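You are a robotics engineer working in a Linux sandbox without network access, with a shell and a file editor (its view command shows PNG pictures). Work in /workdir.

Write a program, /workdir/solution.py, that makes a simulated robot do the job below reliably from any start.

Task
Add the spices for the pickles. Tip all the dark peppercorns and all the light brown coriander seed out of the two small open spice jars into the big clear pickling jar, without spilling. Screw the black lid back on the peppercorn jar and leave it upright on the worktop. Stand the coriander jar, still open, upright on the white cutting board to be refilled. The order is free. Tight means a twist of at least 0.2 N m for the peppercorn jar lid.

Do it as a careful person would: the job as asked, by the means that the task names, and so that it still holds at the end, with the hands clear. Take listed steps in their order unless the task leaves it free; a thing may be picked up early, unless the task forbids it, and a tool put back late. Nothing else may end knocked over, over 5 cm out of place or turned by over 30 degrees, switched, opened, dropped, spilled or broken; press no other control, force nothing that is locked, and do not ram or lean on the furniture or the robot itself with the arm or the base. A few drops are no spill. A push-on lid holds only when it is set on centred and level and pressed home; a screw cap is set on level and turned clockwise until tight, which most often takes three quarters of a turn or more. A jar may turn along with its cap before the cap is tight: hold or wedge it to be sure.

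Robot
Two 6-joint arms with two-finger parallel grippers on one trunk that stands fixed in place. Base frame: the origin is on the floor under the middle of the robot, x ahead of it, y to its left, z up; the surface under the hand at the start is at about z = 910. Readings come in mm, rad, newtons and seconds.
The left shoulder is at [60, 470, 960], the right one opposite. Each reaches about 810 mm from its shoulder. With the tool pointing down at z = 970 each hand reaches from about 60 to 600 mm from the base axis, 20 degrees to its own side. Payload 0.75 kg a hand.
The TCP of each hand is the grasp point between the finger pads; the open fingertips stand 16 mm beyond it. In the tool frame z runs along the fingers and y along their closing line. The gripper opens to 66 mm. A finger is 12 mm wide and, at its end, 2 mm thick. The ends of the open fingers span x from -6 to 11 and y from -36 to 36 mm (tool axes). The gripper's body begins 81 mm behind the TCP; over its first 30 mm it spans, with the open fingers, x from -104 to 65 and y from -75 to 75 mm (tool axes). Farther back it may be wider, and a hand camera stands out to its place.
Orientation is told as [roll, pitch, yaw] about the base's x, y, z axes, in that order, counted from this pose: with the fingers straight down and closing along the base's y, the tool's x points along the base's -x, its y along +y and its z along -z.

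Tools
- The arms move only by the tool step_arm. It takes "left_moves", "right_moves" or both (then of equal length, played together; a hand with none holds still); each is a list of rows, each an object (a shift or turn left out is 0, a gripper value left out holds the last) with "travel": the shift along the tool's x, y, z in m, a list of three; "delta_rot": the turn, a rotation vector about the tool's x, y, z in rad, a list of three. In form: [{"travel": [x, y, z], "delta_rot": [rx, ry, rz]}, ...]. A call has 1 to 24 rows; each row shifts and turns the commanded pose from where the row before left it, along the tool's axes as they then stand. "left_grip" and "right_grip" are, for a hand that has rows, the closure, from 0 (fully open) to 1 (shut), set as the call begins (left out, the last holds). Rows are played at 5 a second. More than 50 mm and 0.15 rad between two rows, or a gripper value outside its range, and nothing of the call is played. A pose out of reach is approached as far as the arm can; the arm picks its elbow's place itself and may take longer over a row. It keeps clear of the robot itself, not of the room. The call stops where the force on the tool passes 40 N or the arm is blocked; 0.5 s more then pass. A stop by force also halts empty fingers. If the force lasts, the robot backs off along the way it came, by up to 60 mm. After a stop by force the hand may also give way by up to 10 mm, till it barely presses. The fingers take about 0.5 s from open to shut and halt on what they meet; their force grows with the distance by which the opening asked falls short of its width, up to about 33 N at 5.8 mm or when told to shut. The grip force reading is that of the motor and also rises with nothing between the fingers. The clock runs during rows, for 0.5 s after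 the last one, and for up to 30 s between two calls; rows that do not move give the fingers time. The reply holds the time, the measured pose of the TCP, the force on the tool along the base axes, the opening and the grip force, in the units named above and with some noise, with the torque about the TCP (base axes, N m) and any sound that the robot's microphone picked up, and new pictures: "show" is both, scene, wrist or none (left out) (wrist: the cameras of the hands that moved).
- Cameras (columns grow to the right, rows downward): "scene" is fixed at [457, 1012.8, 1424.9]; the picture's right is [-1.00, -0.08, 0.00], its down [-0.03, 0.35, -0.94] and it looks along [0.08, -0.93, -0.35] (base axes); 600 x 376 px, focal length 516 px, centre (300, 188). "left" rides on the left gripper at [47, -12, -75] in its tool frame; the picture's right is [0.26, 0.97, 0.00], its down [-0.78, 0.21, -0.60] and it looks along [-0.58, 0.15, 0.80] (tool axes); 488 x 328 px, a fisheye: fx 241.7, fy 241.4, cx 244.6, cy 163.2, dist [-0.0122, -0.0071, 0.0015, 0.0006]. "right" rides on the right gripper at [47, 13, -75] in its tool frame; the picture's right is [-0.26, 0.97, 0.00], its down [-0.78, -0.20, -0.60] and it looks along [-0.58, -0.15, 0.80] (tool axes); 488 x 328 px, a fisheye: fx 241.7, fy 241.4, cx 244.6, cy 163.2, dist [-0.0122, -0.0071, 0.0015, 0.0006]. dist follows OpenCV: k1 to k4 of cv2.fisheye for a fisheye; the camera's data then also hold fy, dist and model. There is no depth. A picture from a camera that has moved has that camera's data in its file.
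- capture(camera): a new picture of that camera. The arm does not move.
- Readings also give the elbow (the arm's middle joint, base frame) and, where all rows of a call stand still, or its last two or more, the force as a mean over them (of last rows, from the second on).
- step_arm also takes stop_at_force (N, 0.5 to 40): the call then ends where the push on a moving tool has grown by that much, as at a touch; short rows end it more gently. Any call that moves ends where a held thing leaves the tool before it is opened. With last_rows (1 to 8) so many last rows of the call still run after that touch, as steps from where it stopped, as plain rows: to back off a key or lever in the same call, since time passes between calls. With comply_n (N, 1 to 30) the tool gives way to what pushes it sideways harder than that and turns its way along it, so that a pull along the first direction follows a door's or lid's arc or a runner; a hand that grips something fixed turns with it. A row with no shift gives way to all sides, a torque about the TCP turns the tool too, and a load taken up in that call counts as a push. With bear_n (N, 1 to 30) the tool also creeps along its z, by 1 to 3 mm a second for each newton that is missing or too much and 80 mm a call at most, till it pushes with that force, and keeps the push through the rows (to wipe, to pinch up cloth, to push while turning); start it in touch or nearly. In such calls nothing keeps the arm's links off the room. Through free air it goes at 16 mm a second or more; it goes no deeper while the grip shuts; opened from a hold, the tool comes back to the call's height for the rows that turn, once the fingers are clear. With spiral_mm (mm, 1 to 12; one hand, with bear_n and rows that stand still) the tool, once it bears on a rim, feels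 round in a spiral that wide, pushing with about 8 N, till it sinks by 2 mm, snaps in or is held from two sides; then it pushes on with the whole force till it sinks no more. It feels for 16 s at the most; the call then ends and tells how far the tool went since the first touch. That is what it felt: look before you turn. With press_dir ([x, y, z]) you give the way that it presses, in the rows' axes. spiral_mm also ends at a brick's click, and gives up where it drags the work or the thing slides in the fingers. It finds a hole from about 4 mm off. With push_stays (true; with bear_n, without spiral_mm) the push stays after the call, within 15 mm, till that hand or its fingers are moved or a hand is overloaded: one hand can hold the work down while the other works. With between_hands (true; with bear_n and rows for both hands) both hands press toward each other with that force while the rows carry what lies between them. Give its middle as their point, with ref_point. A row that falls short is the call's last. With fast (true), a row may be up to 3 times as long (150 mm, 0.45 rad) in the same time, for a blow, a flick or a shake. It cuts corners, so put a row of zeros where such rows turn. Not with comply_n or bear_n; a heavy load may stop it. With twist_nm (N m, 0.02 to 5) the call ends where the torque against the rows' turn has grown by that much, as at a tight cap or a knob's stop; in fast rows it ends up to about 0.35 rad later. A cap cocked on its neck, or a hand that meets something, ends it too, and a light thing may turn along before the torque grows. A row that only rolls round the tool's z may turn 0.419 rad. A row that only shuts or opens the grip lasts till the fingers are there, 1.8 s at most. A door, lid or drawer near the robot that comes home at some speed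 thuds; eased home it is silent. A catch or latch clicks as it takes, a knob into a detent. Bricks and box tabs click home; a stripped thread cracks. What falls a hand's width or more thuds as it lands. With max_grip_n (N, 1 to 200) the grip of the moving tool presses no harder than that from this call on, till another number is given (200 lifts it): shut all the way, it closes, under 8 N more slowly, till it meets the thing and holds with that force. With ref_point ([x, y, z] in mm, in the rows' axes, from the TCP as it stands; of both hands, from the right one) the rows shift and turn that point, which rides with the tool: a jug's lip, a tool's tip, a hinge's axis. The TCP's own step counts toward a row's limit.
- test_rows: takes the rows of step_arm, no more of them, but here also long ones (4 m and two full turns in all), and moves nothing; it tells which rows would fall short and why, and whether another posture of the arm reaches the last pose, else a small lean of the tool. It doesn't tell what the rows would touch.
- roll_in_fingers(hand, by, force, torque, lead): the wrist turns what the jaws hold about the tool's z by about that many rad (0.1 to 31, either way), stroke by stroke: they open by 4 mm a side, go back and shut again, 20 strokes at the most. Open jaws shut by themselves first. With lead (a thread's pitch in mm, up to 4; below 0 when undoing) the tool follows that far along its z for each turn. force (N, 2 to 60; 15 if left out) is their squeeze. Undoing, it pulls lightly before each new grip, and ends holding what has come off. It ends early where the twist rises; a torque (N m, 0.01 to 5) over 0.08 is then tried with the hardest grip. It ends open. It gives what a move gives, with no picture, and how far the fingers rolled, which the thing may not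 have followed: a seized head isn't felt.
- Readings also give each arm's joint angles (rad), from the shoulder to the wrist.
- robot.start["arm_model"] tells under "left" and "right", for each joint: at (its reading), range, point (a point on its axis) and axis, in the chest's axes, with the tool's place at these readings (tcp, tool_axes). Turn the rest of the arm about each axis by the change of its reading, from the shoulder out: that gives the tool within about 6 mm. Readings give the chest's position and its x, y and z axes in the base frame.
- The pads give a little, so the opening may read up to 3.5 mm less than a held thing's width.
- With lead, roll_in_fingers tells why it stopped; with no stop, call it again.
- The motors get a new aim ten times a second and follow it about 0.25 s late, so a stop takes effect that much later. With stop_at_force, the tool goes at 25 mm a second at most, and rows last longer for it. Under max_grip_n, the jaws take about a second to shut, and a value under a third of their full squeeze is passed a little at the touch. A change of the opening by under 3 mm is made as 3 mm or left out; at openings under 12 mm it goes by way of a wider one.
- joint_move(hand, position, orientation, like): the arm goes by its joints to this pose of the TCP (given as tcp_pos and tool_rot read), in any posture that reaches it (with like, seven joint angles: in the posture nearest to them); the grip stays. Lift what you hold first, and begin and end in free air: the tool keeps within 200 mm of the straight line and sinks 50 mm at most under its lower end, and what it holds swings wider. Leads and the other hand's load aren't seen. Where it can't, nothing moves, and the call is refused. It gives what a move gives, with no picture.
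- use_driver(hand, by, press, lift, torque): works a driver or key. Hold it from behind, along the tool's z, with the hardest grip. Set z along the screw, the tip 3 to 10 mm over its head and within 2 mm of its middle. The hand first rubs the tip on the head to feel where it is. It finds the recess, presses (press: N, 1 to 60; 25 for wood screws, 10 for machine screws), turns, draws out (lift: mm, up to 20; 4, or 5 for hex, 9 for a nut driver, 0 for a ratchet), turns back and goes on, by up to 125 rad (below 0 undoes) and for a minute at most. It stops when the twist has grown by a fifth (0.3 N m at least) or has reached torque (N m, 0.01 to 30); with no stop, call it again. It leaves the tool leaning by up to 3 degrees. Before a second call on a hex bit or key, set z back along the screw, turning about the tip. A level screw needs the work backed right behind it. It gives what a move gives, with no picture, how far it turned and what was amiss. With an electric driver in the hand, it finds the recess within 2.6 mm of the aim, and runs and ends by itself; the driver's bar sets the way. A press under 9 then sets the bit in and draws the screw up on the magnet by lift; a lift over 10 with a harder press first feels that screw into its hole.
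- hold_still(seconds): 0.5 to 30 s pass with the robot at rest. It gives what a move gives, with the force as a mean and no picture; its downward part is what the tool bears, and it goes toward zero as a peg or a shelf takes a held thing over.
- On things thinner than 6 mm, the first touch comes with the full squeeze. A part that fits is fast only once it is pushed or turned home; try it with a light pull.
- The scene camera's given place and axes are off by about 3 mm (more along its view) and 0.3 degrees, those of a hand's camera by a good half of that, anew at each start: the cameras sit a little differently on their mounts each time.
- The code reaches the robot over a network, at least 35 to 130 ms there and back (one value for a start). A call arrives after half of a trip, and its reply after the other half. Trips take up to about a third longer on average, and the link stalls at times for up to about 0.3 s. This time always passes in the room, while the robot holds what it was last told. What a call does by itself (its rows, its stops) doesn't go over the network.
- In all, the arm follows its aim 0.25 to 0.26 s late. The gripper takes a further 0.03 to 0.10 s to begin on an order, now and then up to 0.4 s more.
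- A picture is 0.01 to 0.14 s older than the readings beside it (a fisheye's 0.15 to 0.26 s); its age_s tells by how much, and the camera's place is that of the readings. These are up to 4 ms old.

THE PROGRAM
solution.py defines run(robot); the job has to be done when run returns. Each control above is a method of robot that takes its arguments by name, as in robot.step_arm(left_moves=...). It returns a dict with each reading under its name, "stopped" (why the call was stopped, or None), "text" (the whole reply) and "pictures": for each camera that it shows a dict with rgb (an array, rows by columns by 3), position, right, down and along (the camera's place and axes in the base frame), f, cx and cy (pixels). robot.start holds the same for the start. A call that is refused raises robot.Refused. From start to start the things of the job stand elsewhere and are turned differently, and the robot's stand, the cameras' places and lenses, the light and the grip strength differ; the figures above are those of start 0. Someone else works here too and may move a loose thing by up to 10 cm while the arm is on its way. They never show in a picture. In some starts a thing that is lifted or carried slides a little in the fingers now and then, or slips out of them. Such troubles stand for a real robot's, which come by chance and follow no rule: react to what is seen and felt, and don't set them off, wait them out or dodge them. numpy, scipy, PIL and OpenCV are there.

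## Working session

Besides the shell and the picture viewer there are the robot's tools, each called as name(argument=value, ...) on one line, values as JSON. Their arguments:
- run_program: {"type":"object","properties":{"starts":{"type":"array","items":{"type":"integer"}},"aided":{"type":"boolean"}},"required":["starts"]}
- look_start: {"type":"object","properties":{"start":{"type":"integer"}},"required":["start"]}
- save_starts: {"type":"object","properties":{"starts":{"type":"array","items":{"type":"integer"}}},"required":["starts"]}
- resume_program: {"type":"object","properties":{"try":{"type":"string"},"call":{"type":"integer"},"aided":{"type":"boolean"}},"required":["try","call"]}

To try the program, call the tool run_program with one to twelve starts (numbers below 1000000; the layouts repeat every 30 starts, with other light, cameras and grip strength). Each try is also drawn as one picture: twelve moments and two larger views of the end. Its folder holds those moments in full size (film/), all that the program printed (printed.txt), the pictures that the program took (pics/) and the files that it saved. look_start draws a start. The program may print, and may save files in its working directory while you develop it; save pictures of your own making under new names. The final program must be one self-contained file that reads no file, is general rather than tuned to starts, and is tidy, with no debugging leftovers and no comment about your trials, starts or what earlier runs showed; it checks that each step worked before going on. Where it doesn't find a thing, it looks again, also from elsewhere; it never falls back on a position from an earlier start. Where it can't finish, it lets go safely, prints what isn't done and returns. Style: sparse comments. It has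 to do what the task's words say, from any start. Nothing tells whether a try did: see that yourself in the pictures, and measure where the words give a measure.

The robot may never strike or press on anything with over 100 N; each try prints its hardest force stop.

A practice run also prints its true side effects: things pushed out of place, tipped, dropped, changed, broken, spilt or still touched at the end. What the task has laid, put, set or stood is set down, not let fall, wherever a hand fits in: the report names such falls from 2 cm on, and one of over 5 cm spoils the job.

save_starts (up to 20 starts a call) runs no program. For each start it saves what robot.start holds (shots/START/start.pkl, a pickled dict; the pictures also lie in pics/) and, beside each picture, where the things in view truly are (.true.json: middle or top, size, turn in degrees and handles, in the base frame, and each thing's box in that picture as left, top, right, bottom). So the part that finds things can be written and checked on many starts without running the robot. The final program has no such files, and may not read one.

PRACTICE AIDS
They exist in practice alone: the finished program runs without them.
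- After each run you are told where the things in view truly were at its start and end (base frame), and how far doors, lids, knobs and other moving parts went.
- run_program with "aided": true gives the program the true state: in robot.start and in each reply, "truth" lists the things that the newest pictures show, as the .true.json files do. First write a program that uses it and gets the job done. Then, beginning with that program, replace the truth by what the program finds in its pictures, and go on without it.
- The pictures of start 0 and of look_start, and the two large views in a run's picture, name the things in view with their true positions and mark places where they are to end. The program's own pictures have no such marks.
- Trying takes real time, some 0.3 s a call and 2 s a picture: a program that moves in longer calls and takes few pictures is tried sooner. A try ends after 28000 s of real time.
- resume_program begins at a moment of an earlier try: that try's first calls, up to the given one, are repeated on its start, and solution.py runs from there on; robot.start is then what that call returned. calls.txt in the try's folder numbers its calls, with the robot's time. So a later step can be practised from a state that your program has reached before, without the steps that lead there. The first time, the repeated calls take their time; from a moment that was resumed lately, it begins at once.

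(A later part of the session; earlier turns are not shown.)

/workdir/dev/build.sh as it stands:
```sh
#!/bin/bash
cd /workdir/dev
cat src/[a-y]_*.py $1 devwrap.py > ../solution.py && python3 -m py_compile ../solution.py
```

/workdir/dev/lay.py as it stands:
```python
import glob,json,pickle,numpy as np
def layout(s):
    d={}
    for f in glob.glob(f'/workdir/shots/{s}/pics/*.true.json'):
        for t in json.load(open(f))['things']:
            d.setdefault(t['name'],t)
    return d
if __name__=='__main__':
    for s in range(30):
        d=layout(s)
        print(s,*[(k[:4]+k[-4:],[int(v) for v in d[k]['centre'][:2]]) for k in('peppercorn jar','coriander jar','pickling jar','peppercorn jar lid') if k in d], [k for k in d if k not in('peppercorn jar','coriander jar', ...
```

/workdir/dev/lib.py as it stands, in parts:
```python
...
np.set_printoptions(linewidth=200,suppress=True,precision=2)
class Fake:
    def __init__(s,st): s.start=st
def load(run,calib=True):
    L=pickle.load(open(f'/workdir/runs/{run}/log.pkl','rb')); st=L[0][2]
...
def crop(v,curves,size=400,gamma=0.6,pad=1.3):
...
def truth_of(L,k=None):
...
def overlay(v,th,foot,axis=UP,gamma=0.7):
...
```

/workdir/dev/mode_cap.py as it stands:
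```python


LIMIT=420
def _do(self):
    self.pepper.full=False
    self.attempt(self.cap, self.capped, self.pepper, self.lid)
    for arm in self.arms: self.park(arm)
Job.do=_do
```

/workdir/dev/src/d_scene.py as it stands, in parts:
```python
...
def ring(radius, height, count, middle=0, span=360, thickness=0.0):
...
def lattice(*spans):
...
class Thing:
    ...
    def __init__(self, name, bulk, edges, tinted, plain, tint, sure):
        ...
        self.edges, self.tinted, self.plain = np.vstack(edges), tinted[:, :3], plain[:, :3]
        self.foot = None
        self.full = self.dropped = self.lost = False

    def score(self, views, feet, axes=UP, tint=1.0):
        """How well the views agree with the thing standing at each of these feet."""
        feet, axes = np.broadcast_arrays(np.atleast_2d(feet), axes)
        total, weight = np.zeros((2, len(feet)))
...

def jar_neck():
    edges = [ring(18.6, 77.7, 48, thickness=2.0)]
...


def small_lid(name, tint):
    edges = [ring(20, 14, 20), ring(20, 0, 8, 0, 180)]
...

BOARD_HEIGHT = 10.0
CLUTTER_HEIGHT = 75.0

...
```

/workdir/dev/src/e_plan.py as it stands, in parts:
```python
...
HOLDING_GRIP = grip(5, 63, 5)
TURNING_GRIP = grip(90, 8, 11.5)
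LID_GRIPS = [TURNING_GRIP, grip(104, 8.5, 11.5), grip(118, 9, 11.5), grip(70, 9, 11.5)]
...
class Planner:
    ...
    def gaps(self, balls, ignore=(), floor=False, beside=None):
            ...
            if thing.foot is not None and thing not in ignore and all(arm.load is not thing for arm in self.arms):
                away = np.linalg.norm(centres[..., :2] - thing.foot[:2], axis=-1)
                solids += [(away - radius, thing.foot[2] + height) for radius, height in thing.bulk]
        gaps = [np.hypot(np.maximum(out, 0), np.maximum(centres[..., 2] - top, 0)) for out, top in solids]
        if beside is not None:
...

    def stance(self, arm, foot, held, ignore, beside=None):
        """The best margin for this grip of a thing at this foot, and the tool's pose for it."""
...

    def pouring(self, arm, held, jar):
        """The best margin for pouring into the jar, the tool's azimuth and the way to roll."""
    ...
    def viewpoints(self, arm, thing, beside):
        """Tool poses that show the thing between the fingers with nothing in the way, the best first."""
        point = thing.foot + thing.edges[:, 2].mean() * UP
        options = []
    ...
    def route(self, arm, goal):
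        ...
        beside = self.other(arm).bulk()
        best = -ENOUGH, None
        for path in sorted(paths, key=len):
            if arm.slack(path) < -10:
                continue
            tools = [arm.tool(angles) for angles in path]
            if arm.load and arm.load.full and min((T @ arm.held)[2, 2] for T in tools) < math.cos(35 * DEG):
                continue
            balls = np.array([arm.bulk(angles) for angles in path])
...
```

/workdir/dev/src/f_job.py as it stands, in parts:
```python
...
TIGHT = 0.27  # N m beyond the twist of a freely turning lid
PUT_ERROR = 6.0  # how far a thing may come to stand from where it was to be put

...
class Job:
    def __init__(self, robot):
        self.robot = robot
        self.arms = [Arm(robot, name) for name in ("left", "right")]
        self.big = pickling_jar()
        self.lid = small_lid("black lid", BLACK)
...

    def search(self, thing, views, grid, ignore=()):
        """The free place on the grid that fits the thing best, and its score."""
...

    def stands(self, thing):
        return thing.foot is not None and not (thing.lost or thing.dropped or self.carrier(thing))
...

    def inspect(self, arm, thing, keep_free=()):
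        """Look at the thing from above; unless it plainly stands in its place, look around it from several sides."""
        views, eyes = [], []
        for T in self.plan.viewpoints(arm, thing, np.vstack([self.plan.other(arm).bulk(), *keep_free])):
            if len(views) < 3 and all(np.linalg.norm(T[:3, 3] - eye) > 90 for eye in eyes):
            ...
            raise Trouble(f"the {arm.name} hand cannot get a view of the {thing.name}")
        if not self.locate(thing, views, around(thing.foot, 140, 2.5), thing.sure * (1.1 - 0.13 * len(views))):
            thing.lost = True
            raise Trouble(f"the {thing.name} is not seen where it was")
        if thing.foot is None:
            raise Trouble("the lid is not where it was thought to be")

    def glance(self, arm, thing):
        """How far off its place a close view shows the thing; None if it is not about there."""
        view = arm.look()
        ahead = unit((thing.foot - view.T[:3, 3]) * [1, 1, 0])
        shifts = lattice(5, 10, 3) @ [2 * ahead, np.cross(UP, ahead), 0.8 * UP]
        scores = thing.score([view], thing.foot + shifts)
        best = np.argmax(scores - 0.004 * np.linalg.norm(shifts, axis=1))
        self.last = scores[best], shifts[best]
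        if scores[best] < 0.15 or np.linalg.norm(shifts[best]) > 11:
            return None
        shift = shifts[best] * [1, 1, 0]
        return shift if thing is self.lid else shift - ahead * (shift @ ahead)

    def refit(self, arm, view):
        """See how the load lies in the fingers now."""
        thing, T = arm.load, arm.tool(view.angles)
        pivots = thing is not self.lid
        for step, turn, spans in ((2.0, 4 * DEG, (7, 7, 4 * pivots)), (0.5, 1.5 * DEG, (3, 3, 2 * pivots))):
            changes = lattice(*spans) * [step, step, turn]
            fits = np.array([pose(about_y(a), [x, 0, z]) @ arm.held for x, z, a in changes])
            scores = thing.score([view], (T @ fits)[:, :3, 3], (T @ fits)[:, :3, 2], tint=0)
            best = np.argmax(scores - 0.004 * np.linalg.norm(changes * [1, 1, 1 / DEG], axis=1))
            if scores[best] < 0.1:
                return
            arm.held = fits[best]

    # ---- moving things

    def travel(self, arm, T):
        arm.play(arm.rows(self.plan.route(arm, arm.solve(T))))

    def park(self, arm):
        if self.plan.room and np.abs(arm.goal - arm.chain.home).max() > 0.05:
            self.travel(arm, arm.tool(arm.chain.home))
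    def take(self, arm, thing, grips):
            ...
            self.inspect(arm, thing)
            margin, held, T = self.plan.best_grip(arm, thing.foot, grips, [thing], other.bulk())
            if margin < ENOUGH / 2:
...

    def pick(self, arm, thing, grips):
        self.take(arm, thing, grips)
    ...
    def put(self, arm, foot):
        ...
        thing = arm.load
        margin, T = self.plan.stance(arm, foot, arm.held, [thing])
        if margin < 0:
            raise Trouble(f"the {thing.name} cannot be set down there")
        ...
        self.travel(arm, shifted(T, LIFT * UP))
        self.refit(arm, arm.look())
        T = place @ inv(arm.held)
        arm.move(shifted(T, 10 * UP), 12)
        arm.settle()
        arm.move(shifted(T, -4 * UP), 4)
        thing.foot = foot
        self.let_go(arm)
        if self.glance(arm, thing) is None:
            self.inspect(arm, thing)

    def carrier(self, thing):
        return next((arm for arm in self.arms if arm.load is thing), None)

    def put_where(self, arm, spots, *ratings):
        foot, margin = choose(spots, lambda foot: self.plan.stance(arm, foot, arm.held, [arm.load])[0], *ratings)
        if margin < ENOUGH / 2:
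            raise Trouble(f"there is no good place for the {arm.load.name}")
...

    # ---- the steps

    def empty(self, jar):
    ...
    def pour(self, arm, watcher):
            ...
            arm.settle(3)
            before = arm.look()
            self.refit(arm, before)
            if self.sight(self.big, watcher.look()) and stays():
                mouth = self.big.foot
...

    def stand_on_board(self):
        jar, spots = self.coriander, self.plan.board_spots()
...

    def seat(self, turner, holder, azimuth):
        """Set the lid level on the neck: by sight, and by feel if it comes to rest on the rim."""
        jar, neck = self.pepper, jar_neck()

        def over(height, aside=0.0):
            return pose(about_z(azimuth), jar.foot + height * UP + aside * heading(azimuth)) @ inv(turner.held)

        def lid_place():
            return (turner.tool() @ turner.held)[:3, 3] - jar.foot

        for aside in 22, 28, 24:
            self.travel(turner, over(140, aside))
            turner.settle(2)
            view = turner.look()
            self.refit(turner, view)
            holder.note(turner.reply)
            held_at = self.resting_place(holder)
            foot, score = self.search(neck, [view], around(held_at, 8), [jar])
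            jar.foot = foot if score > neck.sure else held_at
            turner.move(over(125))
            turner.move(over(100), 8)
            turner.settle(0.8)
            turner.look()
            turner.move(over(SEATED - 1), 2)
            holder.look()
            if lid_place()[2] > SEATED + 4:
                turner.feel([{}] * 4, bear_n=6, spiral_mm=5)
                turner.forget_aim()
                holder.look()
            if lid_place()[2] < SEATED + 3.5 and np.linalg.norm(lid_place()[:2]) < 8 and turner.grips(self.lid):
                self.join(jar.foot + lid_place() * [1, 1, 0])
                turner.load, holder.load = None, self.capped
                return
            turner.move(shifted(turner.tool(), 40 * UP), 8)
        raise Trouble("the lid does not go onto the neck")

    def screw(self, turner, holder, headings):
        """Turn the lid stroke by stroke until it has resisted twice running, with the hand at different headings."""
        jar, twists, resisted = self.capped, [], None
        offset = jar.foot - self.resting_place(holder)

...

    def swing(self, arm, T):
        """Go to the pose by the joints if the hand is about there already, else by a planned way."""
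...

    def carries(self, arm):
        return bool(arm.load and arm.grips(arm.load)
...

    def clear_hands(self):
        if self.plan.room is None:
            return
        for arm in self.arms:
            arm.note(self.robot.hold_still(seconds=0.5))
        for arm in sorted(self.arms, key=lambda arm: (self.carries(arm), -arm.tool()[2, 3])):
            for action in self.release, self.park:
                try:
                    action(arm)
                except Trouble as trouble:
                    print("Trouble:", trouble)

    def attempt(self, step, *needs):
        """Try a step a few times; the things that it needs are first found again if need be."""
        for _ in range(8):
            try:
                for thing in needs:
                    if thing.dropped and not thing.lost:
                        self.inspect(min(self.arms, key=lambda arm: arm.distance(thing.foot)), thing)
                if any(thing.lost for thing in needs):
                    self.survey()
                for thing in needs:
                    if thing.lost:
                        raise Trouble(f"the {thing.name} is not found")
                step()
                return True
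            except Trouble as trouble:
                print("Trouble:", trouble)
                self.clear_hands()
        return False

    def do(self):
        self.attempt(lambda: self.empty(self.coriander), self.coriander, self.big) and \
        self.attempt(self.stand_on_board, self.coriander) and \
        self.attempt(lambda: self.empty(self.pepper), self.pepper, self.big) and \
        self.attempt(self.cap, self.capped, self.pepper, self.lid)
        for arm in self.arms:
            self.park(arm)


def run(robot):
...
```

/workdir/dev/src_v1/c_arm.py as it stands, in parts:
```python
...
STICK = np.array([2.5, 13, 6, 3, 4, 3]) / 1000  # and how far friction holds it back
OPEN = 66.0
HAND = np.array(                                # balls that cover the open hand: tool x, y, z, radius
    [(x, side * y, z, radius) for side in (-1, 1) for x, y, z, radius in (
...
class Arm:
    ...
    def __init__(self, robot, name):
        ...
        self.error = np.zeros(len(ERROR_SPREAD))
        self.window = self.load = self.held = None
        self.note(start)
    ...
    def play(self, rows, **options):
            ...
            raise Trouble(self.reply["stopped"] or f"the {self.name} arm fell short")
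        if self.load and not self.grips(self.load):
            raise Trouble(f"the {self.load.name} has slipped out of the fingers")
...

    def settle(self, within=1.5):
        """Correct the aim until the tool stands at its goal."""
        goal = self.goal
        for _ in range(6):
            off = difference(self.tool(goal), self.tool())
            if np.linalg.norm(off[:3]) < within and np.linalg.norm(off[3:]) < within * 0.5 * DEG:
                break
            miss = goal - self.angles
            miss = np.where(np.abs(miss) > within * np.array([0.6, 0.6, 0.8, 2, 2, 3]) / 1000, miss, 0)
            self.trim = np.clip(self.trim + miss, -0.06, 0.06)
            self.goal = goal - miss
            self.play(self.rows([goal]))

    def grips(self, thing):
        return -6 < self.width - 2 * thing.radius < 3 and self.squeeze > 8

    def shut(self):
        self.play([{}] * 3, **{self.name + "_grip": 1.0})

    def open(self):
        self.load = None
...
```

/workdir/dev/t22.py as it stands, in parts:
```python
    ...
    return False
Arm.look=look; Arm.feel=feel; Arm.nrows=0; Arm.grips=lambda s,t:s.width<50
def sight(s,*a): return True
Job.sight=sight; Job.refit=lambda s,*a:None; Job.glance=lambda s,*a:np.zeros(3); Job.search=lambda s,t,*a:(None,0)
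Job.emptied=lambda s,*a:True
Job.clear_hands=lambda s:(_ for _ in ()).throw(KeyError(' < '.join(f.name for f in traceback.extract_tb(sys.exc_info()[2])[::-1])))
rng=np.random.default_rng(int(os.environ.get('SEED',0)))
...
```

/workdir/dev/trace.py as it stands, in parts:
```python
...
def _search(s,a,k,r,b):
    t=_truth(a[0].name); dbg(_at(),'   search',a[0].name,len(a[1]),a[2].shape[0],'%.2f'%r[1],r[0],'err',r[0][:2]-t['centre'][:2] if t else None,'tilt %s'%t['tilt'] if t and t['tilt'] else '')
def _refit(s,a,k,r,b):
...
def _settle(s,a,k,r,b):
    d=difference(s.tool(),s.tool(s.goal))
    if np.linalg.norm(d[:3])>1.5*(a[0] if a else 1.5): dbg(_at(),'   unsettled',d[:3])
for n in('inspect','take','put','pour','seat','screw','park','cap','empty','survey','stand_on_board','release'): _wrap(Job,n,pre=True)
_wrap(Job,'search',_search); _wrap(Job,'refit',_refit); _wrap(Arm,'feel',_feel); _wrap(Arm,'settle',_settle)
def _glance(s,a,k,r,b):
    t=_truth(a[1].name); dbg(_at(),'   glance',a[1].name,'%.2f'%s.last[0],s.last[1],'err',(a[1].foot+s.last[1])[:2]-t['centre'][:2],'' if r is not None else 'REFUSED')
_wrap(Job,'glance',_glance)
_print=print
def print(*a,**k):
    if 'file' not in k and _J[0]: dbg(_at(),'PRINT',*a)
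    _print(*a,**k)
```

```bash
cd /workdir/dev && cp -r src src_v2 && python3 - <<'E'
import re
def sub(f,a,b):
    s=open(f).read(); assert s.count(a)==1,(f,a,s.count(a)); open(f,'w').write(s.replace(a,b))
def between(f,a,b,new):
    s=open(f).read(); i=s.index(a); j=s.index(b,i) if b else len(s); open(f,'w').write(s[:i]+new+s[j:])
C,D,E_,F='src/c_arm.py','src/d_scene.py','src/e_plan.py','src/f_job.py'

# ---- arm
sub(C,"OPEN = 66.0\n","RUN_UP = np.array([4, 8, 8, 8, 8, 8]) / 1000\nOPEN = 66.0\n")
sub(C,"self.window = self.load = self.held = None","self.window = self.load = self.held = self.gripped = None")
sub(C,"if self.load and not self.grips(self.load):","if self.load and not self.holds():")
between(C,"    def settle(","    def shut(",'''    def settle(self, within=1.5):
        """Correct the aim until the tool stands at its goal, with the joints always coming from the same side."""
        goal, start = self.goal, self.goal - self.way * RUN_UP
        for _ in range(4):
            off = difference(self.tool(goal), self.tool())
            if np.linalg.norm(off[:3]) < within and np.linalg.norm(off[3:]) < within * 0.5 * DEG:
                break
            self.trim = np.clip(self.trim + goal - self.angles, -0.06, 0.06)
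            self.play(self.rows([start, start, goal]))

    def holds(self):
        return self.squeeze > 8 and abs(self.width - self.gripped) < 4

''')
between(C,"    def shut(","    def open(",'''    def shut(self, thing):
        """Close the fingers; says whether they have met something as wide as the thing."""
        self.play([{}] * 3, **{self.name + "_grip": 1.0})
        self.gripped = self.width
        return self.holds() and -6 < self.width - 2 * thing.radius < 3

''')

# ---- scene
sub(D,'''        self.foot = None
        self.full = self.dropped = self.lost = False

    def score(self, views, feet, axes=UP, tint=1.0):
        """How well the views agree with the thing standing at each of these feet."""
''','''        self.foot, self.axis = None, UP
        self.full = self.dropped = self.lost = False

    def lies(self):
        return self.axis[2] < 0.5

    def middle(self):
        return self.foot + self.axis * self.edges[:, 2].mean()

    def drums(self):
        """Upright drums that cover it where it is: a point on the axis, the radius and the top."""
        if self.lies():
            return [(self.foot + along * self.axis, 30, self.foot[2] + self.radius) for along in (15, 45, 78)]
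        return [(self.foot, radius, self.foot[2] + height) for radius, height in self.bulk]

    def score(self, views, feet, axes=UP, tint=1.0):
        """How well the views agree with the thing having its foot and its axis at each of these."""
''')
between(D,"def jar_neck(","def small_lid(","")
sub(D,'''BOARD_HEIGHT = 10.0
''','''def outline(*arcs):
    """Marks just on the dark and just on the light side of arcs, each led by its dark side's sign."""
    return [np.vstack([ring(radius + side * dark, *rest)[:, :3] for dark, radius, *rest in arcs])
            for side in (0.75, -0.75)]


NECK_RING = outline((1, 17, 78, 40), (-1, 20, 78, 40))
LID_OUTLINE = outline((-1, 20, 14.5, 28, 180, 160), (-1, 20, 0, 20, 0, 120))
LID_TOP = outline((-1, 20, 14.5, 40, 180, 220))


def pinpoint(view, foot, marks, spans, pull=0.0):
    """The foot within these spans, in mm, at which an outline shows most sharply; and that sharpness."""
    toward = unit((view.T[:3, 3] - foot) * [1, 1, 0])
    frame = np.array([toward, np.cross(UP, toward), UP])
    best = foot
    for shifts in lattice(*spans), 0.25 * lattice(*np.minimum(spans, 4)):
        feet = best + shifts @ frame
        dark, light = (view.sample(view.colour, feet[:, None] + side @ frame)[0][..., 0] for side in marks)
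        scores = np.tanh((light - dark) / 0.35).mean(axis=1) - pull * np.sum((feet - foot) ** 2, axis=1)
        best = feet[np.argmax(scores)]
    return best, scores.max()


def seeds_seen(arm, views):
    """The share of the held jar's bottom that is dark in all these views, whatever lies behind it."""
    points = np.vstack([ring(radius, height, radius * 2)[:, :3] for radius in (4, 10, 15) for height in (5, 10, 15)])
    return np.all([view.sample(blur(view.gray, 1.5), apply(arm.tool(view.angles) @ arm.held, points)[None])[0]
                   < 0.5 * np.percentile(view.gray, 80) for view in views], axis=0).mean()


BOARD_HEIGHT = 10.0
''')

# ---- planner
sub(E_,'''                away = np.linalg.norm(centres[..., :2] - thing.foot[:2], axis=-1)
                solids += [(away - radius, thing.foot[2] + height) for radius, height in thing.bulk]
''','''                solids += [(np.linalg.norm((centres - point)[..., :2], axis=-1) - radius, top)
                           for point, radius, top in thing.drums()]
''')
between(E_,"    def stance(","    def pouring(",'''    def stance(self, arm, foot, held, ignore, beside=None, axis=UP):
        """The best margin for this grip of a thing at this foot, and the tool's pose for it."""
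        frames = [(turn, about_z(arm.bearing(foot) + turn)) for turn in np.arange(-180, 180, 10) * DEG]
        if axis[2] < 0.5:
            frames = [(0, np.column_stack([-UP, np.cross(UP, axis), axis]))]
        options = []
        for turn, R in frames:
            T = pose(R, foot) @ inv(held)
            margin = self.margin(arm, [backed(T, APPROACH), T, shifted(T, LIFT * UP)], ignore, beside)
            options.append((margin - abs(turn), margin, T))
        return max(options, key=lambda option: option[0])[1:]

    def best_grip(self, arm, foot, grips, ignore, beside=None, axis=UP):
        """Margin, grip and tool pose; a later grip has to be clearly better than an earlier one."""
        best = None
        for held in grips:
            margin, T = self.stance(arm, foot, held, ignore, beside, axis)
            if best is None or margin > best[0] + 3:
                best = margin, held, T
            if best[0] > GOOD:
                break
        return best

''')
sub(E_,"point = thing.foot + thing.edges[:, 2].mean() * UP","point = thing.middle()")
sub(E_,'''        best = -ENOUGH, None
''','''        upright = min(math.cos(35 * DEG), (arm.tool(arm.goal) @ arm.held)[2, 2] - 0.06) if arm.load else -1
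        best = -ENOUGH, None
''')
sub(E_,'''            tools = [arm.tool(angles) for angles in path]
            if arm.load and arm.load.full and min((T @ arm.held)[2, 2] for T in tools) < math.cos(35 * DEG):
''','''            if arm.load and arm.load.full and min((arm.tool(angles) @ arm.held)[2, 2] for angles in path) < upright:
''')
sub(E_,"TURNING_GRIP = grip(","RAISING_GRIPS = MOVING_GRIPS + [HOLDING_GRIP]\nTURNING_GRIP = grip(")

# ---- job
between(F,"    def search(","    def stands(",'''    def search(self, thing, views, grid, ignore=(), axes=(UP,)):
        """The score, foot and axis with which the thing fits best at a free place on the grid."""
        room = self.plan.room
        places = room.support(grid.points().reshape(-1, 3))
        free = read_map(room.to_edge, places) > 0
        for other in self.things:
            if other is not thing and other not in ignore and self.rests(other):
                free &= np.linalg.norm((places - other.middle())[:, :2], axis=1) > 0.75 * (thing.radius + other.radius)
        places = places[free] if free.any() else places

        def best(places, axes):
            fits = []
            for axis, part in itertools.product(axes, np.array_split(places, 1 + len(places) // 8000)):
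                offset = (axis[2] < 0.5) * (thing.radius * UP - thing.edges[:, 2].mean() * axis)
                scores = thing.score(views, part + offset, axis)
                fits.append((scores.max(), part[np.argmax(scores)], axis, offset))
            return max(fits, key=lambda fit: fit[0])

        _, place, axis, _ = best(places, axes)
        support = place[2]
        for shifts, turn in (1.5 * lattice(2, 2, 1), 6 * DEG), (0.4 * lattice(3, 3, 2), 2 * DEG):
            turns = lattice(2 * (len(axes) > 1))[:, 0] * turn
            score, place, axis, offset = best(place + shifts, [about_z(a) @ axis for a in turns])
        return score, np.r_[place[:2], support] + offset, axis

''')
between(F,"    def stands(","    def inspect(",'''    def rests(self, thing):
        return thing.foot is not None and not (thing.lost or thing.dropped or self.carrier(thing))

    def join(self, foot):
        self.capped.foot = foot
        for thing in self.pepper, self.lid:
            thing.foot, thing.dropped, thing.lost = None, False, False

    def locate(self, thing, views, grid, least):
        """Search the grid for the thing. A jar may have fallen over, a lid be on its jar or have come off it."""
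        if thing is self.lid and not self.pepper.full and self.rests(self.pepper) and not self.pepper.lies():
            near = around(self.pepper.foot, 12)
            score, foot, _ = self.search(self.capped, views, near, [self.pepper])
            if score > max(least, self.search(self.pepper, views, near)[0]):
                self.join(foot)
                return True
        score, foot, axis = self.search(thing, views, grid)
        if thing is self.capped:
            open_score, open_foot, _ = self.search(self.pepper, views, grid, [thing])
            if open_score > max(least, score):
                self.pepper.foot = self.lid.foot = open_foot
                self.lid.dropped = True
                thing.foot, thing.dropped, thing.lost = None, False, False
                return True
        if score < thing.sure and thing.foot is not None and thing in (self.coriander, self.pepper, self.capped):
            lying = self.search(thing, views, around(thing.middle(), 200, 4.0), axes=LYING)
            if lying[0] > score + 0.03:
                score, foot, axis = lying
        if score > least:
            thing.foot, thing.axis, thing.dropped, thing.lost = foot, axis, False, False
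        return score > least

    def sight(self, thing, view):
        """Whether the view shows the thing about at its last place; if so, that place is updated."""
        axes = [about_z(a * DEG) @ thing.axis for a in ((-10, 0, 10) if thing.lies() else (0,))]
        score, foot, axis = self.search(thing, [view], around(thing.middle(), 12), axes=axes)
        if score > thing.sure:
            thing.foot, thing.axis = foot, axis
        return score > thing.sure

''')
sub(F,"around(thing.foot, 140, 2.5)","around(thing.middle(), 140, 2.5)")
between(F,"    def glance(","    # ---- moving things",'''    def glance(self, arm, thing):
        """The thing's foot as a close view shows it; None if it is not about at its place."""
        view = arm.look()
        ahead = unit((thing.middle() - view.T[:3, 3]) * [1, 1, 0])
        shifts = lattice(5, 10, 3) @ [2 * ahead, np.cross(UP, ahead), 0.8 * UP]
        scores = thing.score([view], thing.foot + shifts, thing.axis)
        best = np.argmax(scores - 0.004 * np.linalg.norm(shifts, axis=1))
        if scores[best] < 0.15 or np.linalg.norm(shifts[best]) > 11:
            return None
        shift = shifts[best] * [1, 1, 0]
        if thing is self.lid:
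            foot, sharpness = pinpoint(view, thing.foot + shift, LID_OUTLINE, (6, 6, 4))
            return foot if sharpness > 0.4 else None
        return thing.foot + (shift if thing.lies() else shift - ahead * (shift @ ahead))

    def refit(self, arm, view):
        """See how the load lies in the fingers now."""
        thing, T = arm.load, arm.tool(view.angles)
        if thing is self.lid:
            foot, sharpness = pinpoint(view, (T @ arm.held)[:3, 3], LID_OUTLINE, (7, 1, 7), 0.012)
            if sharpness > 0.2:
                arm.held = pose(arm.held[:3, :3], apply(inv(T), foot) * [1, 0, 1])
            return
        for step, turn, spans in ((2.0, 4 * DEG, (7, 7, 4)), (0.5, 1.5 * DEG, (3, 3, 2))):
            changes = lattice(*spans) * [step, step, turn]
            fits = np.array([pose(about_y(a), [x, 0, z]) @ arm.held for x, z, a in changes])
            scores = thing.score([view], (T @ fits)[:, :3, 3], (T @ fits)[:, :3, 2], tint=0)
            best = np.argmax(scores - 0.004 * np.linalg.norm(changes * [1, 1, 1 / DEG], axis=1))
            if scores[best] < 0.1:
                return
            arm.held = fits[best]

''')
between(F,"            margin, held, T = self.plan.best_grip(arm, thing.foot, grips, [thing], other.bulk())","    def pick(",'''            margin, held, T = self.plan.best_grip(arm, thing.foot, grips, [thing], other.bulk(), thing.axis)
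            if margin < ENOUGH / 2:
                raise Trouble(f"the {arm.name} hand has no room at the {thing.name}")
            self.travel(arm, backed(T, APPROACH))
            arm.settle(2.5)
            foot = self.glance(arm, thing)
            if foot is None:
                continue
            aim = shifted(T, (foot - thing.foot) * [1, 1, 0])
            arm.move(backed(aim, APPROACH - 15))
            arm.move(aim, 10)
            arm.settle()
            foot = self.glance(arm, thing)
            if foot is not None:
                closer = shifted(T, (foot - thing.foot) * [1, 1, 0])
                if np.linalg.norm(closer - aim) > 2:
                    arm.move(closer)
                    arm.settle()
                if arm.shut(thing):
                    arm.load, arm.held = thing, pose(held[:3, :3], apply(inv(arm.tool()), foot) * [1, 0, 1])
                    thing.foot, thing.axis = self.resting_place(arm), UP
                    return
                arm.open()
            arm.move(backed(aim, APPROACH), 12)
        raise Trouble(f"the {thing.name} could not be gripped")

''')
sub(F,"margin, T = self.plan.stance(arm, foot, arm.held, [thing])\n","margin, T = self.plan.stance(arm, foot, arm.held, [thing], self.plan.other(arm).bulk())\n")
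sub(F,'''        foot, margin = choose(spots, lambda foot: self.plan.stance(arm, foot, arm.held, [arm.load])[0], *ratings)
''','''        beside = self.plan.other(arm).bulk()
        foot, margin = choose(spots, lambda foot: self.plan.stance(arm, foot, arm.held, [arm.load], beside)[0], *ratings)
''')
sub(F,"    # ---- the steps\n",'''    def stand_up(self, jar):
        arm = max(self.arms, key=lambda arm: self.plan.best_grip(arm, jar.foot, RAISING_GRIPS, [jar], axis=jar.axis)[0])
        self.pick(arm, jar, RAISING_GRIPS)
        self.put_where(arm, self.plan.spots(jar, jar.foot))

    # ---- the steps
''')
sub(F,'''            before = arm.look()
            self.refit(arm, before)
''','''            self.refit(arm, arm.look())
''')
between(F,"        self.refit(arm, arm.look())\n        if (arm.tool() @ arm.held)[2, 2] >","    def stand_on_board",'''        self.refit(arm, arm.look())
        turned_over = (arm.tool() @ arm.held)[2, 2] < math.cos(135 * DEG)
        views = []
        for first, last in (FULL_ROLL, LOOK_ROLL), (LOOK_ROLL, 0):
            roll(first, last, 8)
            views.append(arm.look())
        if not turned_over or seeds_seen(arm, views) > 0.2:
            raise Trouble(f"the {arm.load.name} is not empty yet")
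        arm.load.full = False
        self.park(watcher)

''')
between(F,"    def seat(","    def swing(",'''    def seat(self, turner, holder, azimuth):
        """Set the lid level on the neck: by sight, and by feel if it comes to rest on the rim."""
        jar = self.pepper

        def over(height, aside=0.0):
            return pose(about_z(azimuth), jar.foot + height * UP + aside * heading(azimuth)) @ inv(turner.held)

        def lid_place():
            return (turner.tool() @ turner.held)[:3, 3] - jar.foot

        self.travel(turner, over(140, 22))
        turner.settle(2)
        view = turner.look()
        self.refit(turner, view)
        holder.note(turner.reply)
        jar.foot, sharpness = pinpoint(view, self.resting_place(holder), NECK_RING, (12, 12, 0))
        if sharpness < 0.2:
            raise Trouble("the jar's neck is not seen under the lid")
        turner.move(over(125))
        turner.move(over(100), 8)
        turner.settle(0.7)
        turner.move(over(SEATED - 1), 2)
        for width in 3, 5:
            if lid_place()[2] > SEATED + 4:
                turner.feel([{}] * 4, bear_n=6, spiral_mm=width)
                turner.forget_aim()
        if lid_place()[2] > SEATED + 4 or np.linalg.norm(lid_place()[:2]) > 8 or not turner.holds():
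            turner.move(shifted(turner.tool(), LIFT * UP), 8)
            raise Trouble("the lid does not go onto the neck")
        self.join(jar.foot)
        turner.load, holder.load = None, self.capped

    def screw(self, turner, holder, headings):
        """Turn the lid stroke by stroke until it has resisted twice running, with the hand at different headings."""
        jar, twists, resisted = self.capped, [], None

        def on_lid(azimuth, height):
            return pose(about_z(azimuth), jar.foot + height * UP) @ inv(turner.held)

        def regrip(azimuth):
            turner.held = TURNING_GRIP
            self.swing(turner, on_lid(azimuth, SEATED + 20))
            lid, sharpness = pinpoint(turner.look(), jar.foot + (SEATED - 1.5) * UP, LID_TOP, (14, 14, 0))
            if sharpness < 0.33:
                raise Trouble("the lid is not seen on the jar")
            jar.foot = np.r_[lid[:2], jar.foot[2]]
            turner.move(on_lid(azimuth, SEATED + 12))
            turner.move(on_lid(azimuth, SEATED - 1), 6)
            turner.settle(1.2)
            if not turner.shut(self.lid):
                raise Trouble("the lid could not be gripped on the jar")

        def resists(azimuth):
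            turner.follow([on_lid(azimuth, SEATED - 4)])
            holder.note(turner.reply)
            if not (turner.holds() and holder.holds()):
                raise Trouble("a hand has lost its grip while the lid was turned")
            twists.append(turner.reply[turner.name + "_ft_torque"][2])
            return twists[-1] > min(0.2, np.median(twists)) + TIGHT

        for count in range(14):
            first = headings[len(headings) // 2 if resisted is not None and headings[0] - resisted < 0.5 else 0]
            last = headings[-1] if count else max(headings[-1], first - 90 * DEG)  # a grip across squares the lid
            if turner.width > OPEN - 3:
                regrip(first)
            stops = (azimuth for azimuth in np.arange(first - 0.07, last, -0.14)
                     if resists(azimuth) and resists(azimuth - 0.03))
            before, resisted = resisted, next(stops, None)
            jar.foot = np.r_[(turner.tool() @ turner.held)[:2, 3], jar.foot[2]]
            turner.open()
            turner.move(shifted(turner.tool(turner.goal), 24 * UP), 8)
            if before is not None and resisted is not None:
                return
        raise Trouble("the lid does not become tight")

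''')
between(F,"    def carries(","    def clear_hands(",'''    def clearance(self, arm):
        """How high the hand carries its load, if it has one."""
        return (arm.tool() @ arm.held)[2, 3] - self.resting_place(arm)[2] if arm.load and arm.holds() else 0.0

    def release(self, arm):
        """Free the hand: what it still holds is set down first."""
        arm.forget_aim()
        thing = arm.load
        if thing and thing is not self.lid and arm.squeeze > 8 and 28 < arm.width < 40:  # caught by its neck
            arm.held = pose(arm.held[:3, :3], -84 * arm.held[:3, 2])
            arm.gripped = arm.width
        if self.clearance(arm) > 20:
            self.put_where(arm, self.plan.spots(thing, self.resting_place(arm)))
            return
        if self.clearance(arm) > 2:
            arm.move(shifted(arm.tool(), -self.clearance(arm) * UP), 4)
        if thing:
            thing.foot, thing.dropped, arm.load = self.resting_place(arm), True, None
        if arm.width < OPEN - 3 or self.plan.gaps(arm.bulk()[None])[0] < ENOUGH:
            self.let_go(arm)

''')
between(F,"    def clear_hands(",None,'''    def clear_hands(self):
        if self.plan.room is None:
            return
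        for arm in self.arms:
            arm.note(self.robot.hold_still(seconds=0.5))
        for arm in sorted(self.arms, key=lambda arm: (self.clearance(arm) > 20, -arm.tool()[2, 3])):
            for action in self.release, self.park:
                try:
                    action(arm)
                except self.troubles as trouble:
                    print("Trouble:", trouble)

    def recover(self, things):
        """Find what has been dropped or lost, and stand it up if it lies."""
        for thing in things:
            if thing.dropped and not thing.lost:
                self.inspect(min(self.arms, key=lambda arm: arm.distance(thing.foot)), thing)
        if any(thing.lost for thing in things):
            self.survey()
        for thing in things:
            if thing.lost:
                raise Trouble(f"the {thing.name} is not found")
            if thing.lies():
                self.stand_up(thing)

    def attempt(self, step, needs):
        for _ in range(10):
            try:
                self.recover(needs)
                step()
                return True
            except self.troubles as trouble:
                print("Trouble:", trouble)
                self.clear_hands()
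        return False

    def do(self):
        """Returns the steps that are not done."""
        undone = []
        for steps in (
                [("tip the coriander in", lambda: self.empty(self.coriander), [self.coriander, self.big]),
                 ("stand the coriander jar on the board", self.stand_on_board, [self.coriander])],
                [("tip the peppercorns in", lambda: self.empty(self.pepper), [self.pepper, self.big]),
                 ("screw the lid on the peppercorn jar", self.cap, [self.capped, self.pepper, self.lid])]):
            while steps and self.attempt(*steps[0][1:]):
                steps.pop(0)
            undone += [name for name, _, _ in steps]
        self.clear_hands()
        return undone


def run(robot):
    undone = Job(robot).do()
    print("Not done: " + "; ".join(undone) + "." if undone else "All done.")
''')
sub(F,"        self.robot = robot\n","        self.robot = robot\n        self.troubles = Trouble, robot.Refused\n")
sub(F,"PUT_ERROR =","LYING = [heading(azimuth * DEG) for azimuth in range(0, 360, 20)]\nPUT_ERROR =")
sub(F,'''        if thing.foot is None:
            raise Trouble("the lid is not where it was thought to be")
''','''        if thing.foot is None:
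            raise Trouble("the lid is not where it was thought to be")
        if thing.lies() and not lay:
            raise Trouble(f"the {thing.name} has fallen over")
''')
sub(F,"        views, eyes = [], []\n","        views, eyes, lay = [], [], thing.lies()\n")
sub('lib.py',"class Fake:\n","class Fake:\n    Refused=ZeroDivisionError\n")
E
./d.sh 020_start4 50 80 | head -30; python3 show.py 020_start4 right "coriander jar" 56 66 | cut -c1-200
```

```text
50 128s glance CJ 0.17 [-0.6 -2.2 -2.4] err [-0.5 -4.5] 
54 132s > pour right left
56 137s search BIG 1 12 0.23 [518.5 11.] err [2.5 -2.] 
57 139s FEEL right stopped in row 6 (right hand): the held thing left the tool; the commanded pose is now the [] F [0.5, -0.3, 1.8] Mz 0.03 0.02 tcp [
57 139s PRINT Trouble: stopped in row 6 (right hand): the held thing left the tool; the commanded pose is now the measured one
57 139s > release right
60 146s > release left
61 150s > empty CJ
61 150s > take right CJ 
63 154s search CJ 1 12 0.07 [439.5 -215.2] err [61.5 -5.2] tilt 90
63 154s search CJ 1 130 0.21 [562.5 -222.5] err [184.5 -12.5] tilt 90
65 158s search CJ 1 12 0.06 [423.6 -195.6] err [45.6 14.4] tilt 90
65 158s search CJ 1 130 0.25 [557.6 -262.1] err [179.6 -52.1] tilt 90
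67 164s glance CJ 0.03 [6.3 7.8 1.6] err [185.8 -44.3] REFUSED
70 171s search CJ 1 12 0.17 [560.5 -265.3] err [182.5 -55.3] tilt 90
70 171s search CJ 1 130 0.25 [613.1 -204.6] err [235.1 5.4] tilt 90
70 171s PRINT Trouble: the right hand has no room at the CJ
70 171s > release left
70 171s > release right
71 175s > empty CJ
71 175s > take right CJ 
73 180s search CJ 1 12 0.23 [619.2 -197.] err [241.2 13.] tilt 90
73 180s search CJ 1 130 0.25 [730.1 -201.5] err [352.1 8.5] tilt 90
73 180s PRINT Trouble: the right hand has no room at the CJ
73 180s > release left
73 180s > release right
74 184s > empty CJ
74 184s > take right CJ 
76 188s search CJ 1 12 0.24 [725.4 -207.9] err [347.4 2.1] tilt 90
76 188s search CJ 1 130 0.24 [725.4 -207.9] err [347.4 2.1] tilt 90
56 136.9 {'loves': 1, 'sshow': 'wrist'} [435.4, -206.4, 1000.4] 45.8 26.3 [([434.0, -203.0, 994.0], 0)]  
57 139.0 {'roves': 24} [432.7, -204.6, 1151.0] 0.0 20.8 [([378.0, -210.0, 934.0], 90)] stopped in row 6 (right hand): the held thing left 
58 140.6 {'roves': 3, 'rgrip': 0.0} [432.6, -204.4, 1151.0] 66.1 0.2 [([378.0, -210.0, 934.0], 90)]  
59 142.3 {'roves': 6} [395.4, -258.3, 1176.3] 66.1 0.0 [([378.0, -210.0, 934.0], 90)]  
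60 146.5 {'roves': 18} [299.2, -469.6, 1156.3] 66.1 0.0 [([378.0, -210.0, 934.0], 90)]  
61 150.5 {'loves': 17} [299.3, -470.9, 1157.4] 66.1 0.1 [([378.0, -210.0, 934.0], 90)]  
62 153.3 {'roves': 11} [325.5, -291.6, 1093.1] 66.1 0.1 [([378.0, -210.0, 934.0], 90)]  
63 154.1 {'roves': 1, 'sshow': 'wrist'} [325.3, -291.1, 1093.2] 66.1 0.1 [([378.0, -210.0, 934.0], 90)]  
64 157.4 {'roves': 13} [297.1, -162.1, 1090.7] 66.1 0.1 [([378.0, -210.0, 934.0], 90)]  
65 158.2 {'roves': 1, 'sshow': 'wrist'} [297.3, -161.4, 1090.3] 66.1 0.1 [([378.0, -210.0, 934.0], 90)]  
66 163.5 {'roves': 23} [489.8, -264.4, 982.2] 66.1 0.1 [([378.0, -210.0, 934.0], 90)]  
```

```bash
cd /workdir/dev && cat > t44.py <<'E'
exec(open('lib.py').read())
L,arms,V=load('020_start4'); J=Job(Fake(L[0][2])); J.plan.room=Room(V[:18],L[0][1]['specks'])
T=truth_of(L,65); t=T['coriander jar']; print({k:t[k] for k in t if k!='box'})
vs=[view(V,63),view(V,65)]; c=J.coriander; c.foot=at((434,-203),0)
for p in (562,-222),(557,-262),(613,-204),(725,-207): print(p,read_map(J.plan.room.to_clutter,at(p,0)[None]))
ims=[]
for views in [vs[0]],[vs[1]],vs:
    t0=time.time(); up=J.search(c,views,around(c.foot,140,2.5)); t1=time.time()
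    s,f,a=J.search(c,views,around(c.foot,200,4.),axes=LYING); print('up %.2f'%up[0],up[1],'lying %.2f'%s,f+46.5*a,a,'%.1f %.1f'%(t1-t0,time.time()-t1))
ims=[overlay(v,c,f,a) for v in vs]
cv2.imwrite('/workdir/pics/s.png',np.hstack(ims))
E
export OMP_NUM_THREADS=1; python3 t44.py
```

```text
{'name': 'coriander jar', 'centre': [378.0, -210.0, 934.0], 'size': [48.0, 48.0, 93.0], 'yaw': -63.0, 'tilt': 90, 'foot_top_z': [901.0, 967.0]}
(562, -222) [44.18]
(557, -262) [47.17]
(613, -204) [0.]
(725, -207) [0.]
up 0.22 [ 566.7 -205.1  910. ] lying 0.29 [ 364.09 -202.68  934.  ] [ 0.62 -0.79  0.  ] 0.2 2.1
up 0.25 [ 557.7 -261.8  910. ] lying 0.28 [423.07 -33.1  934.  ] [-0.99  0.14  0.  ] 0.2 1.6
up 0.18 [ 567.  -205.9  910. ] lying 0.24 [423.07 -33.1  934.  ] [-0.99  0.14  0.  ] 0.3 3.4
```

View /workdir/pics/s.png

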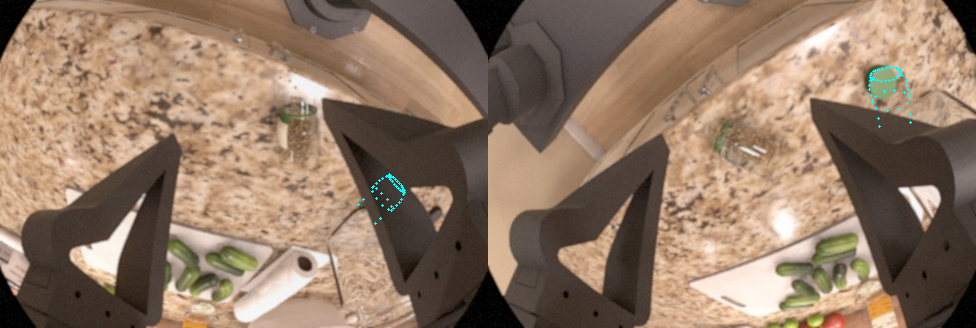

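```bash
cd /workdir/dev && cat > t45.py <<'E'
exec(open('lib.py').read())
L,arms,V=load('020_start4'); J=Job(Fake(L[0][2])); J.plan.room=Room(V[:18],L[0][1]['specks'])
c=J.coriander; ims=[]
vs=[v for v in V[18:] if 63<=v.call<=76]
for v in vs:
    best=max((c.score([v],at((378+dx,-210+dy),24)-46.5*heading(a*DEG),heading(a*DEG))[0],dx,dy,a) for dx in range(-6,7,2) for dy in range(-6,7,2) for a in range(0,360,10))
    print(v.call,best)
    ax=heading(best[3]*DEG); f=at((378+best[1],-210+best[2]),24)-46.5*ax
    side=unit(np.cross(ax,v.T[:3,3]-f)); F=np.stack([np.cross(side,ax),side,ax])
    if best[0]>0.1: ims.append(crop(v,[f+c.edges[:,:3]@F],size=330,gamma=0.8,pad=2.2))
cv2.imwrite('/workdir/pics/s.png',np.hstack(ims[:4]))
E
export OMP_NUM_THREADS=1; python3 t45.py
```

```text
63 (np.float64(0.18920298024518198), -4, 0, 270)
65 (np.float64(0.22039762944774502), 0, 0, 210)
67 (np.float64(0.0), 6, 6, 350)
70 (np.float64(0.23693266520088796), 4, -6, 210)
73 (np.float64(0.0), 6, 6, 350)
76 (np.float64(0.10520711406925386), 6, 4, 310)
```

View /workdir/pics/s.png

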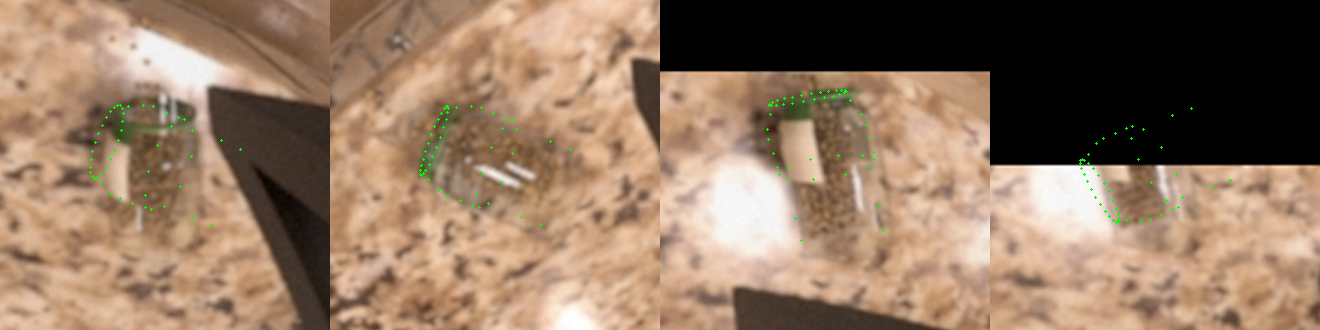

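```bash
cd /workdir/dev && python3 - <<'E'
s=open('trace.py').read()
s=s.replace("'%.2f'%r[1],r[0],'err',r[0][:2]-t['centre'][:2] if t else None,","'%.2f'%r[0],r[1],'LYING' if r[2][2]<.5 else '','err',(r[1]+a[0].height/2*r[2])[:2]-t['centre'][:2] if t else None,")
i=s.index("def _glance"); j=s.index("_print=print")
s=s[:i]+'''def _glance(s,a,k,r,b):
    t=_truth(a[1].name)
    dbg(_at(),'   glance',a[1].name,*(('REFUSED',) if r is None else (r-a[1].foot,'err',(r+a[1].height/2*a[1].axis)[:2]-t['centre'][:2])))
_wrap(Job,'glance',_glance); _wrap(Job,'stand_up',pre=True)
_pin=pinpoint
def pinpoint(view,foot,marks,spans,pull=0.):
    r=_pin(view,foot,marks,spans,pull); t=_truth('neck' if marks is NECK_RING else 'black lid')
    dbg(_at(),'   pin','ring' if marks is NECK_RING else 'top' if marks is LID_TOP else 'lid','%.2f'%r[1],r[0]-foot,'err',r[0][:2]-t['centre'][:2],'z %.0f t %s'%(t['centre'][2],t['tilt']))
    return r
_seeds=seeds_seen
def seeds_seen(a,v):
    r=_seeds(a,v); dbg(_at(),'   seeds %.2f'%r); return r
'''+s[j:]
s=s.replace("if np.linalg.norm(d[:3])>1.5*(a[0] if a else 1.5): dbg(_at(),'   unsettled',d[:3])","dbg(_at(),'   settled',a[0] if a else 1.5,'%.1f'%np.linalg.norm(d[:3]),'%.1f'%(np.linalg.norm(d[3:])/DEG))")
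open('trace.py','w').write(s)
s=open('t22.py').read()
s=s.replace("Arm.grips=lambda s,t:s.width<50","Arm.holds=lambda s:s.width<50")
s=s.replace("Job.glance=lambda s,*a:np.zeros(3); Job.search=lambda s,t,*a:(None,0)","Job.glance=lambda s,a,t:t.foot\npinpoint=lambda v,f,*a:(f,1); seeds_seen=lambda *a:0")
s=s.replace("else 44\n","else 42.5\n").replace("Job.emptied=lambda s,*a:True\n","")
s=s.replace("Job.clear_hands=lambda s:(_ for _ in ()).throw(","Job.clear_hands=lambda s:sys.exc_info()[2] and (_ for _ in ()).throw(")
open('t22.py','w').write(s)
s=open('mode_cap.py').read()
open('mode_cap.py','w').write(s.replace("self.attempt(self.cap, self.capped, self.pepper, self.lid)","self.attempt(self.cap, [self.capped, self.pepper, self.lid])").replace("for arm in self.arms: self.park(arm)","self.clear_hands()"))
E
export OMP_NUM_THREADS=1; timeout 500 python3 t22.py 0 1 23 28 2>&1 | cut -c1-300; ./build.sh trace.py && python3 -m pyflakes ../solution.py 2>&1 | head
```

```text
0 cpu3 t267 r:cor20/m30 ->(656,-416) l:pep20/m30 ->(312,120) l:bla118/m25 ->(376,216) r:pep5/m30 l:bla90/m28 l-stroke19
1 cpu7 t276 r:cor20/m30 ->(600,-464) l:pep20/m30 ->(328,232) l:bla118/m13 ->(424,200) r:pep5/m29 l:bla90/m27 l-stroke19
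Trouble: the right hand has no room at the coriander jar
23 cpu1 t5 r:cor45/m0 !!'take < take < pick < bring < fetch < empty < <lambda> < attempt'
Trouble: the left arm has no clear way
28 cpu1 t19 l:cor20/m15 !!'route < travel < pour < empty < <lambda> < attempt'
python3.13: No module named pyflakes
```

```bash
cd /workdir/dev && cat > t46.py <<'E'
exec(open('t22.py').read().split("if __name__")[0])
for s in 23,28:
    J=make(s); print(s,[(t.name[:5],t.foot[:2]) for t in J.things[:5]])
    c=J.coriander
    for a in J.arms:
        print(a.name,'pour',J.plan.pouring(a,POURING_GRIPS[1],J.big)[0],[round(J.plan.stance(a,c.foot,g,[c])[0],1) for g in MOVING_GRIPS+[grip(68,58),grip(80,60)]])
J=make(23); c=J.coriander; a=J.arms[1]
for g in MOVING_GRIPS:
    o=[]
    for turn in np.arange(-180,180,20)*DEG:
        T=pose(about_z(a.bearing(c.foot)+turn),c.foot)@inv(g); path=[a.solve(P) for P in(backed(T,APPROACH),T,shifted(T,LIFT*UP))]
        o.append('%d/%d'%(a.slack(path),J.plan.gaps(np.array([a.balls(q) for q in path]),[c]).min()))
    print(*o)
E
export OMP_NUM_THREADS=1; python3 t46.py
```

```text
23 [('pickl', array([500., 172.])), ('green', array([355.,  20.])), ('black', array([380., 220.])), ('coria', array([517.,  58.])), ('peppe', array([377., 297.]))]
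left pour 32.05762201213223 [np.float64(-6.9), np.float64(-7.6), np.float64(-8.5), np.float64(-21.0), np.float64(-22.0), np.float64(-22.0), np.float64(-40.0)]
right pour -10.0 [np.float64(-2.9), np.float64(-3.4), np.float64(-0.6), np.float64(0.4), np.float64(-40.0), np.float64(-40.0), np.float64(-40.0)]
28 [('pickl', array([502., 119.])), ('green', array([355.,  20.])), ('black', array([380., 220.])), ('coria', array([488., -35.])), ('peppe', array([414., 299.]))]
left pour 31.88393098661563 [np.float64(14.9), np.float64(13.9), np.float64(12.6), np.float64(2.0), np.float64(-17.3), np.float64(-40.0), np.float64(-40.0)]
right pour -10.0 [30.0, 30.0, 30.0, 30.0, 30.0, 30.0, np.float64(-40.0)]
-71/35 -59/43 -38/24 -14/3 -10/0 -10/1 -10/-21 30/-21 32/-6 -100/-1 32/-10 30/-21 -10/-21 -10/-11 -10/-6 -14/-6 -38/8 -59/34
-62/36 -52/40 -34/24 -12/13 -10/2 -10/7 -10/-16 29/-21 34/-6 -6/-1 34/-11 29/-21 -10/-21 -10/-4 -10/8 -12/11 -34/27 -52/36
-52/37 -45/39 -29/25 -10/13 -10/8 -10/15 -10/-10 14/-21 44/-7 17/0 44/-12 14/-18 -10/-15 -10/0 -10/22 -10/22 -29/29 -45/39
-37/42 -32/38 -21/26 -10/21 -10/23 -10/26 -10/1 -10/-21 23/-10 39/0 23/-13 -10/-13 -10/-4 -10/20 -10/29 -10/23 -21/28 -32/36
-22/40 -19/44 -11/35 -10/34 -10/38 -10/31 -10/13 -10/-1 -10/-3 -10/2 -10/-5 -10/-6 -10/8 -10/32 -10/44 -10/28 -11/27 -19/29
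```

```bash
cd /workdir/dev && cat > t46.py <<'E'
exec(open('t22.py').read().split("if __name__")[0])
J=make(28)
try: J.empty(J.coriander)
except Trouble as e: print(e)
a,w=J.arms; print(a.tool()[:3,3],w.tool()[:3,3])
m,az,way=J.plan.pouring(a,a.held,J.big); goal=a.solve(tipped(a.held,J.big.foot,az,0))
print([len(x) for x in J.plan.exits(a,a.goal)],[len(x) for x in J.plan.exits(a,goal)])
w.goal=w.chain.home
try: print(len(J.plan.route(a,goal)))
except Trouble as e: print('parked',e)
for way in J.plan.exits(a,a.goal): print(J.plan.gaps(np.array([a.bulk(q) for q in way]),floor=True).round(),a.slack(way))
print(J.plan.gaps(np.array([a.bulk(q) for q in sweep(way[-1],a.chain.home)]),floor=True).round())
print(layout(23)['pickling jar'])
E
export OMP_NUM_THREADS=1; python3 t46.py
```

```text
the left arm has no clear way
[ 488.  -35. 1002.] [ 373.07  -72.48 1170.6 ]
[1, 3, 4, 7, 10] [1, 3, 4, 6, 7, 8, 10]
parked the left arm has no clear way
[25.] 37.893560480486045
[25. 25. 28.] 37.893560480486045
[25. 17. 10.  7.] 37.893560480486045
[25. 17.  9.  7.  3.  1.  6.] 37.893560480486045
[25. 16.  9.  7.  0.  6.  5. 16. 36. 59.] 37.893560480486045
[ 53.  49.  48.  50.  57.  69.  84. 100. 108. 115. 116. 116. 116. 117. 117. 117. 117. 117. 117. 117. 117. 117. 117. 117. 117. 116.]
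{'name': 'pickling jar', 'centre': [500.0, 172.0, 1005.0], 'size': [125.0, 125.0, 190.0], 'yaw': 78.0, 'tilt': 0, 'foot_top_z': [910.0, 1100.0], 'box': [275, 112, 324, 189]}
```

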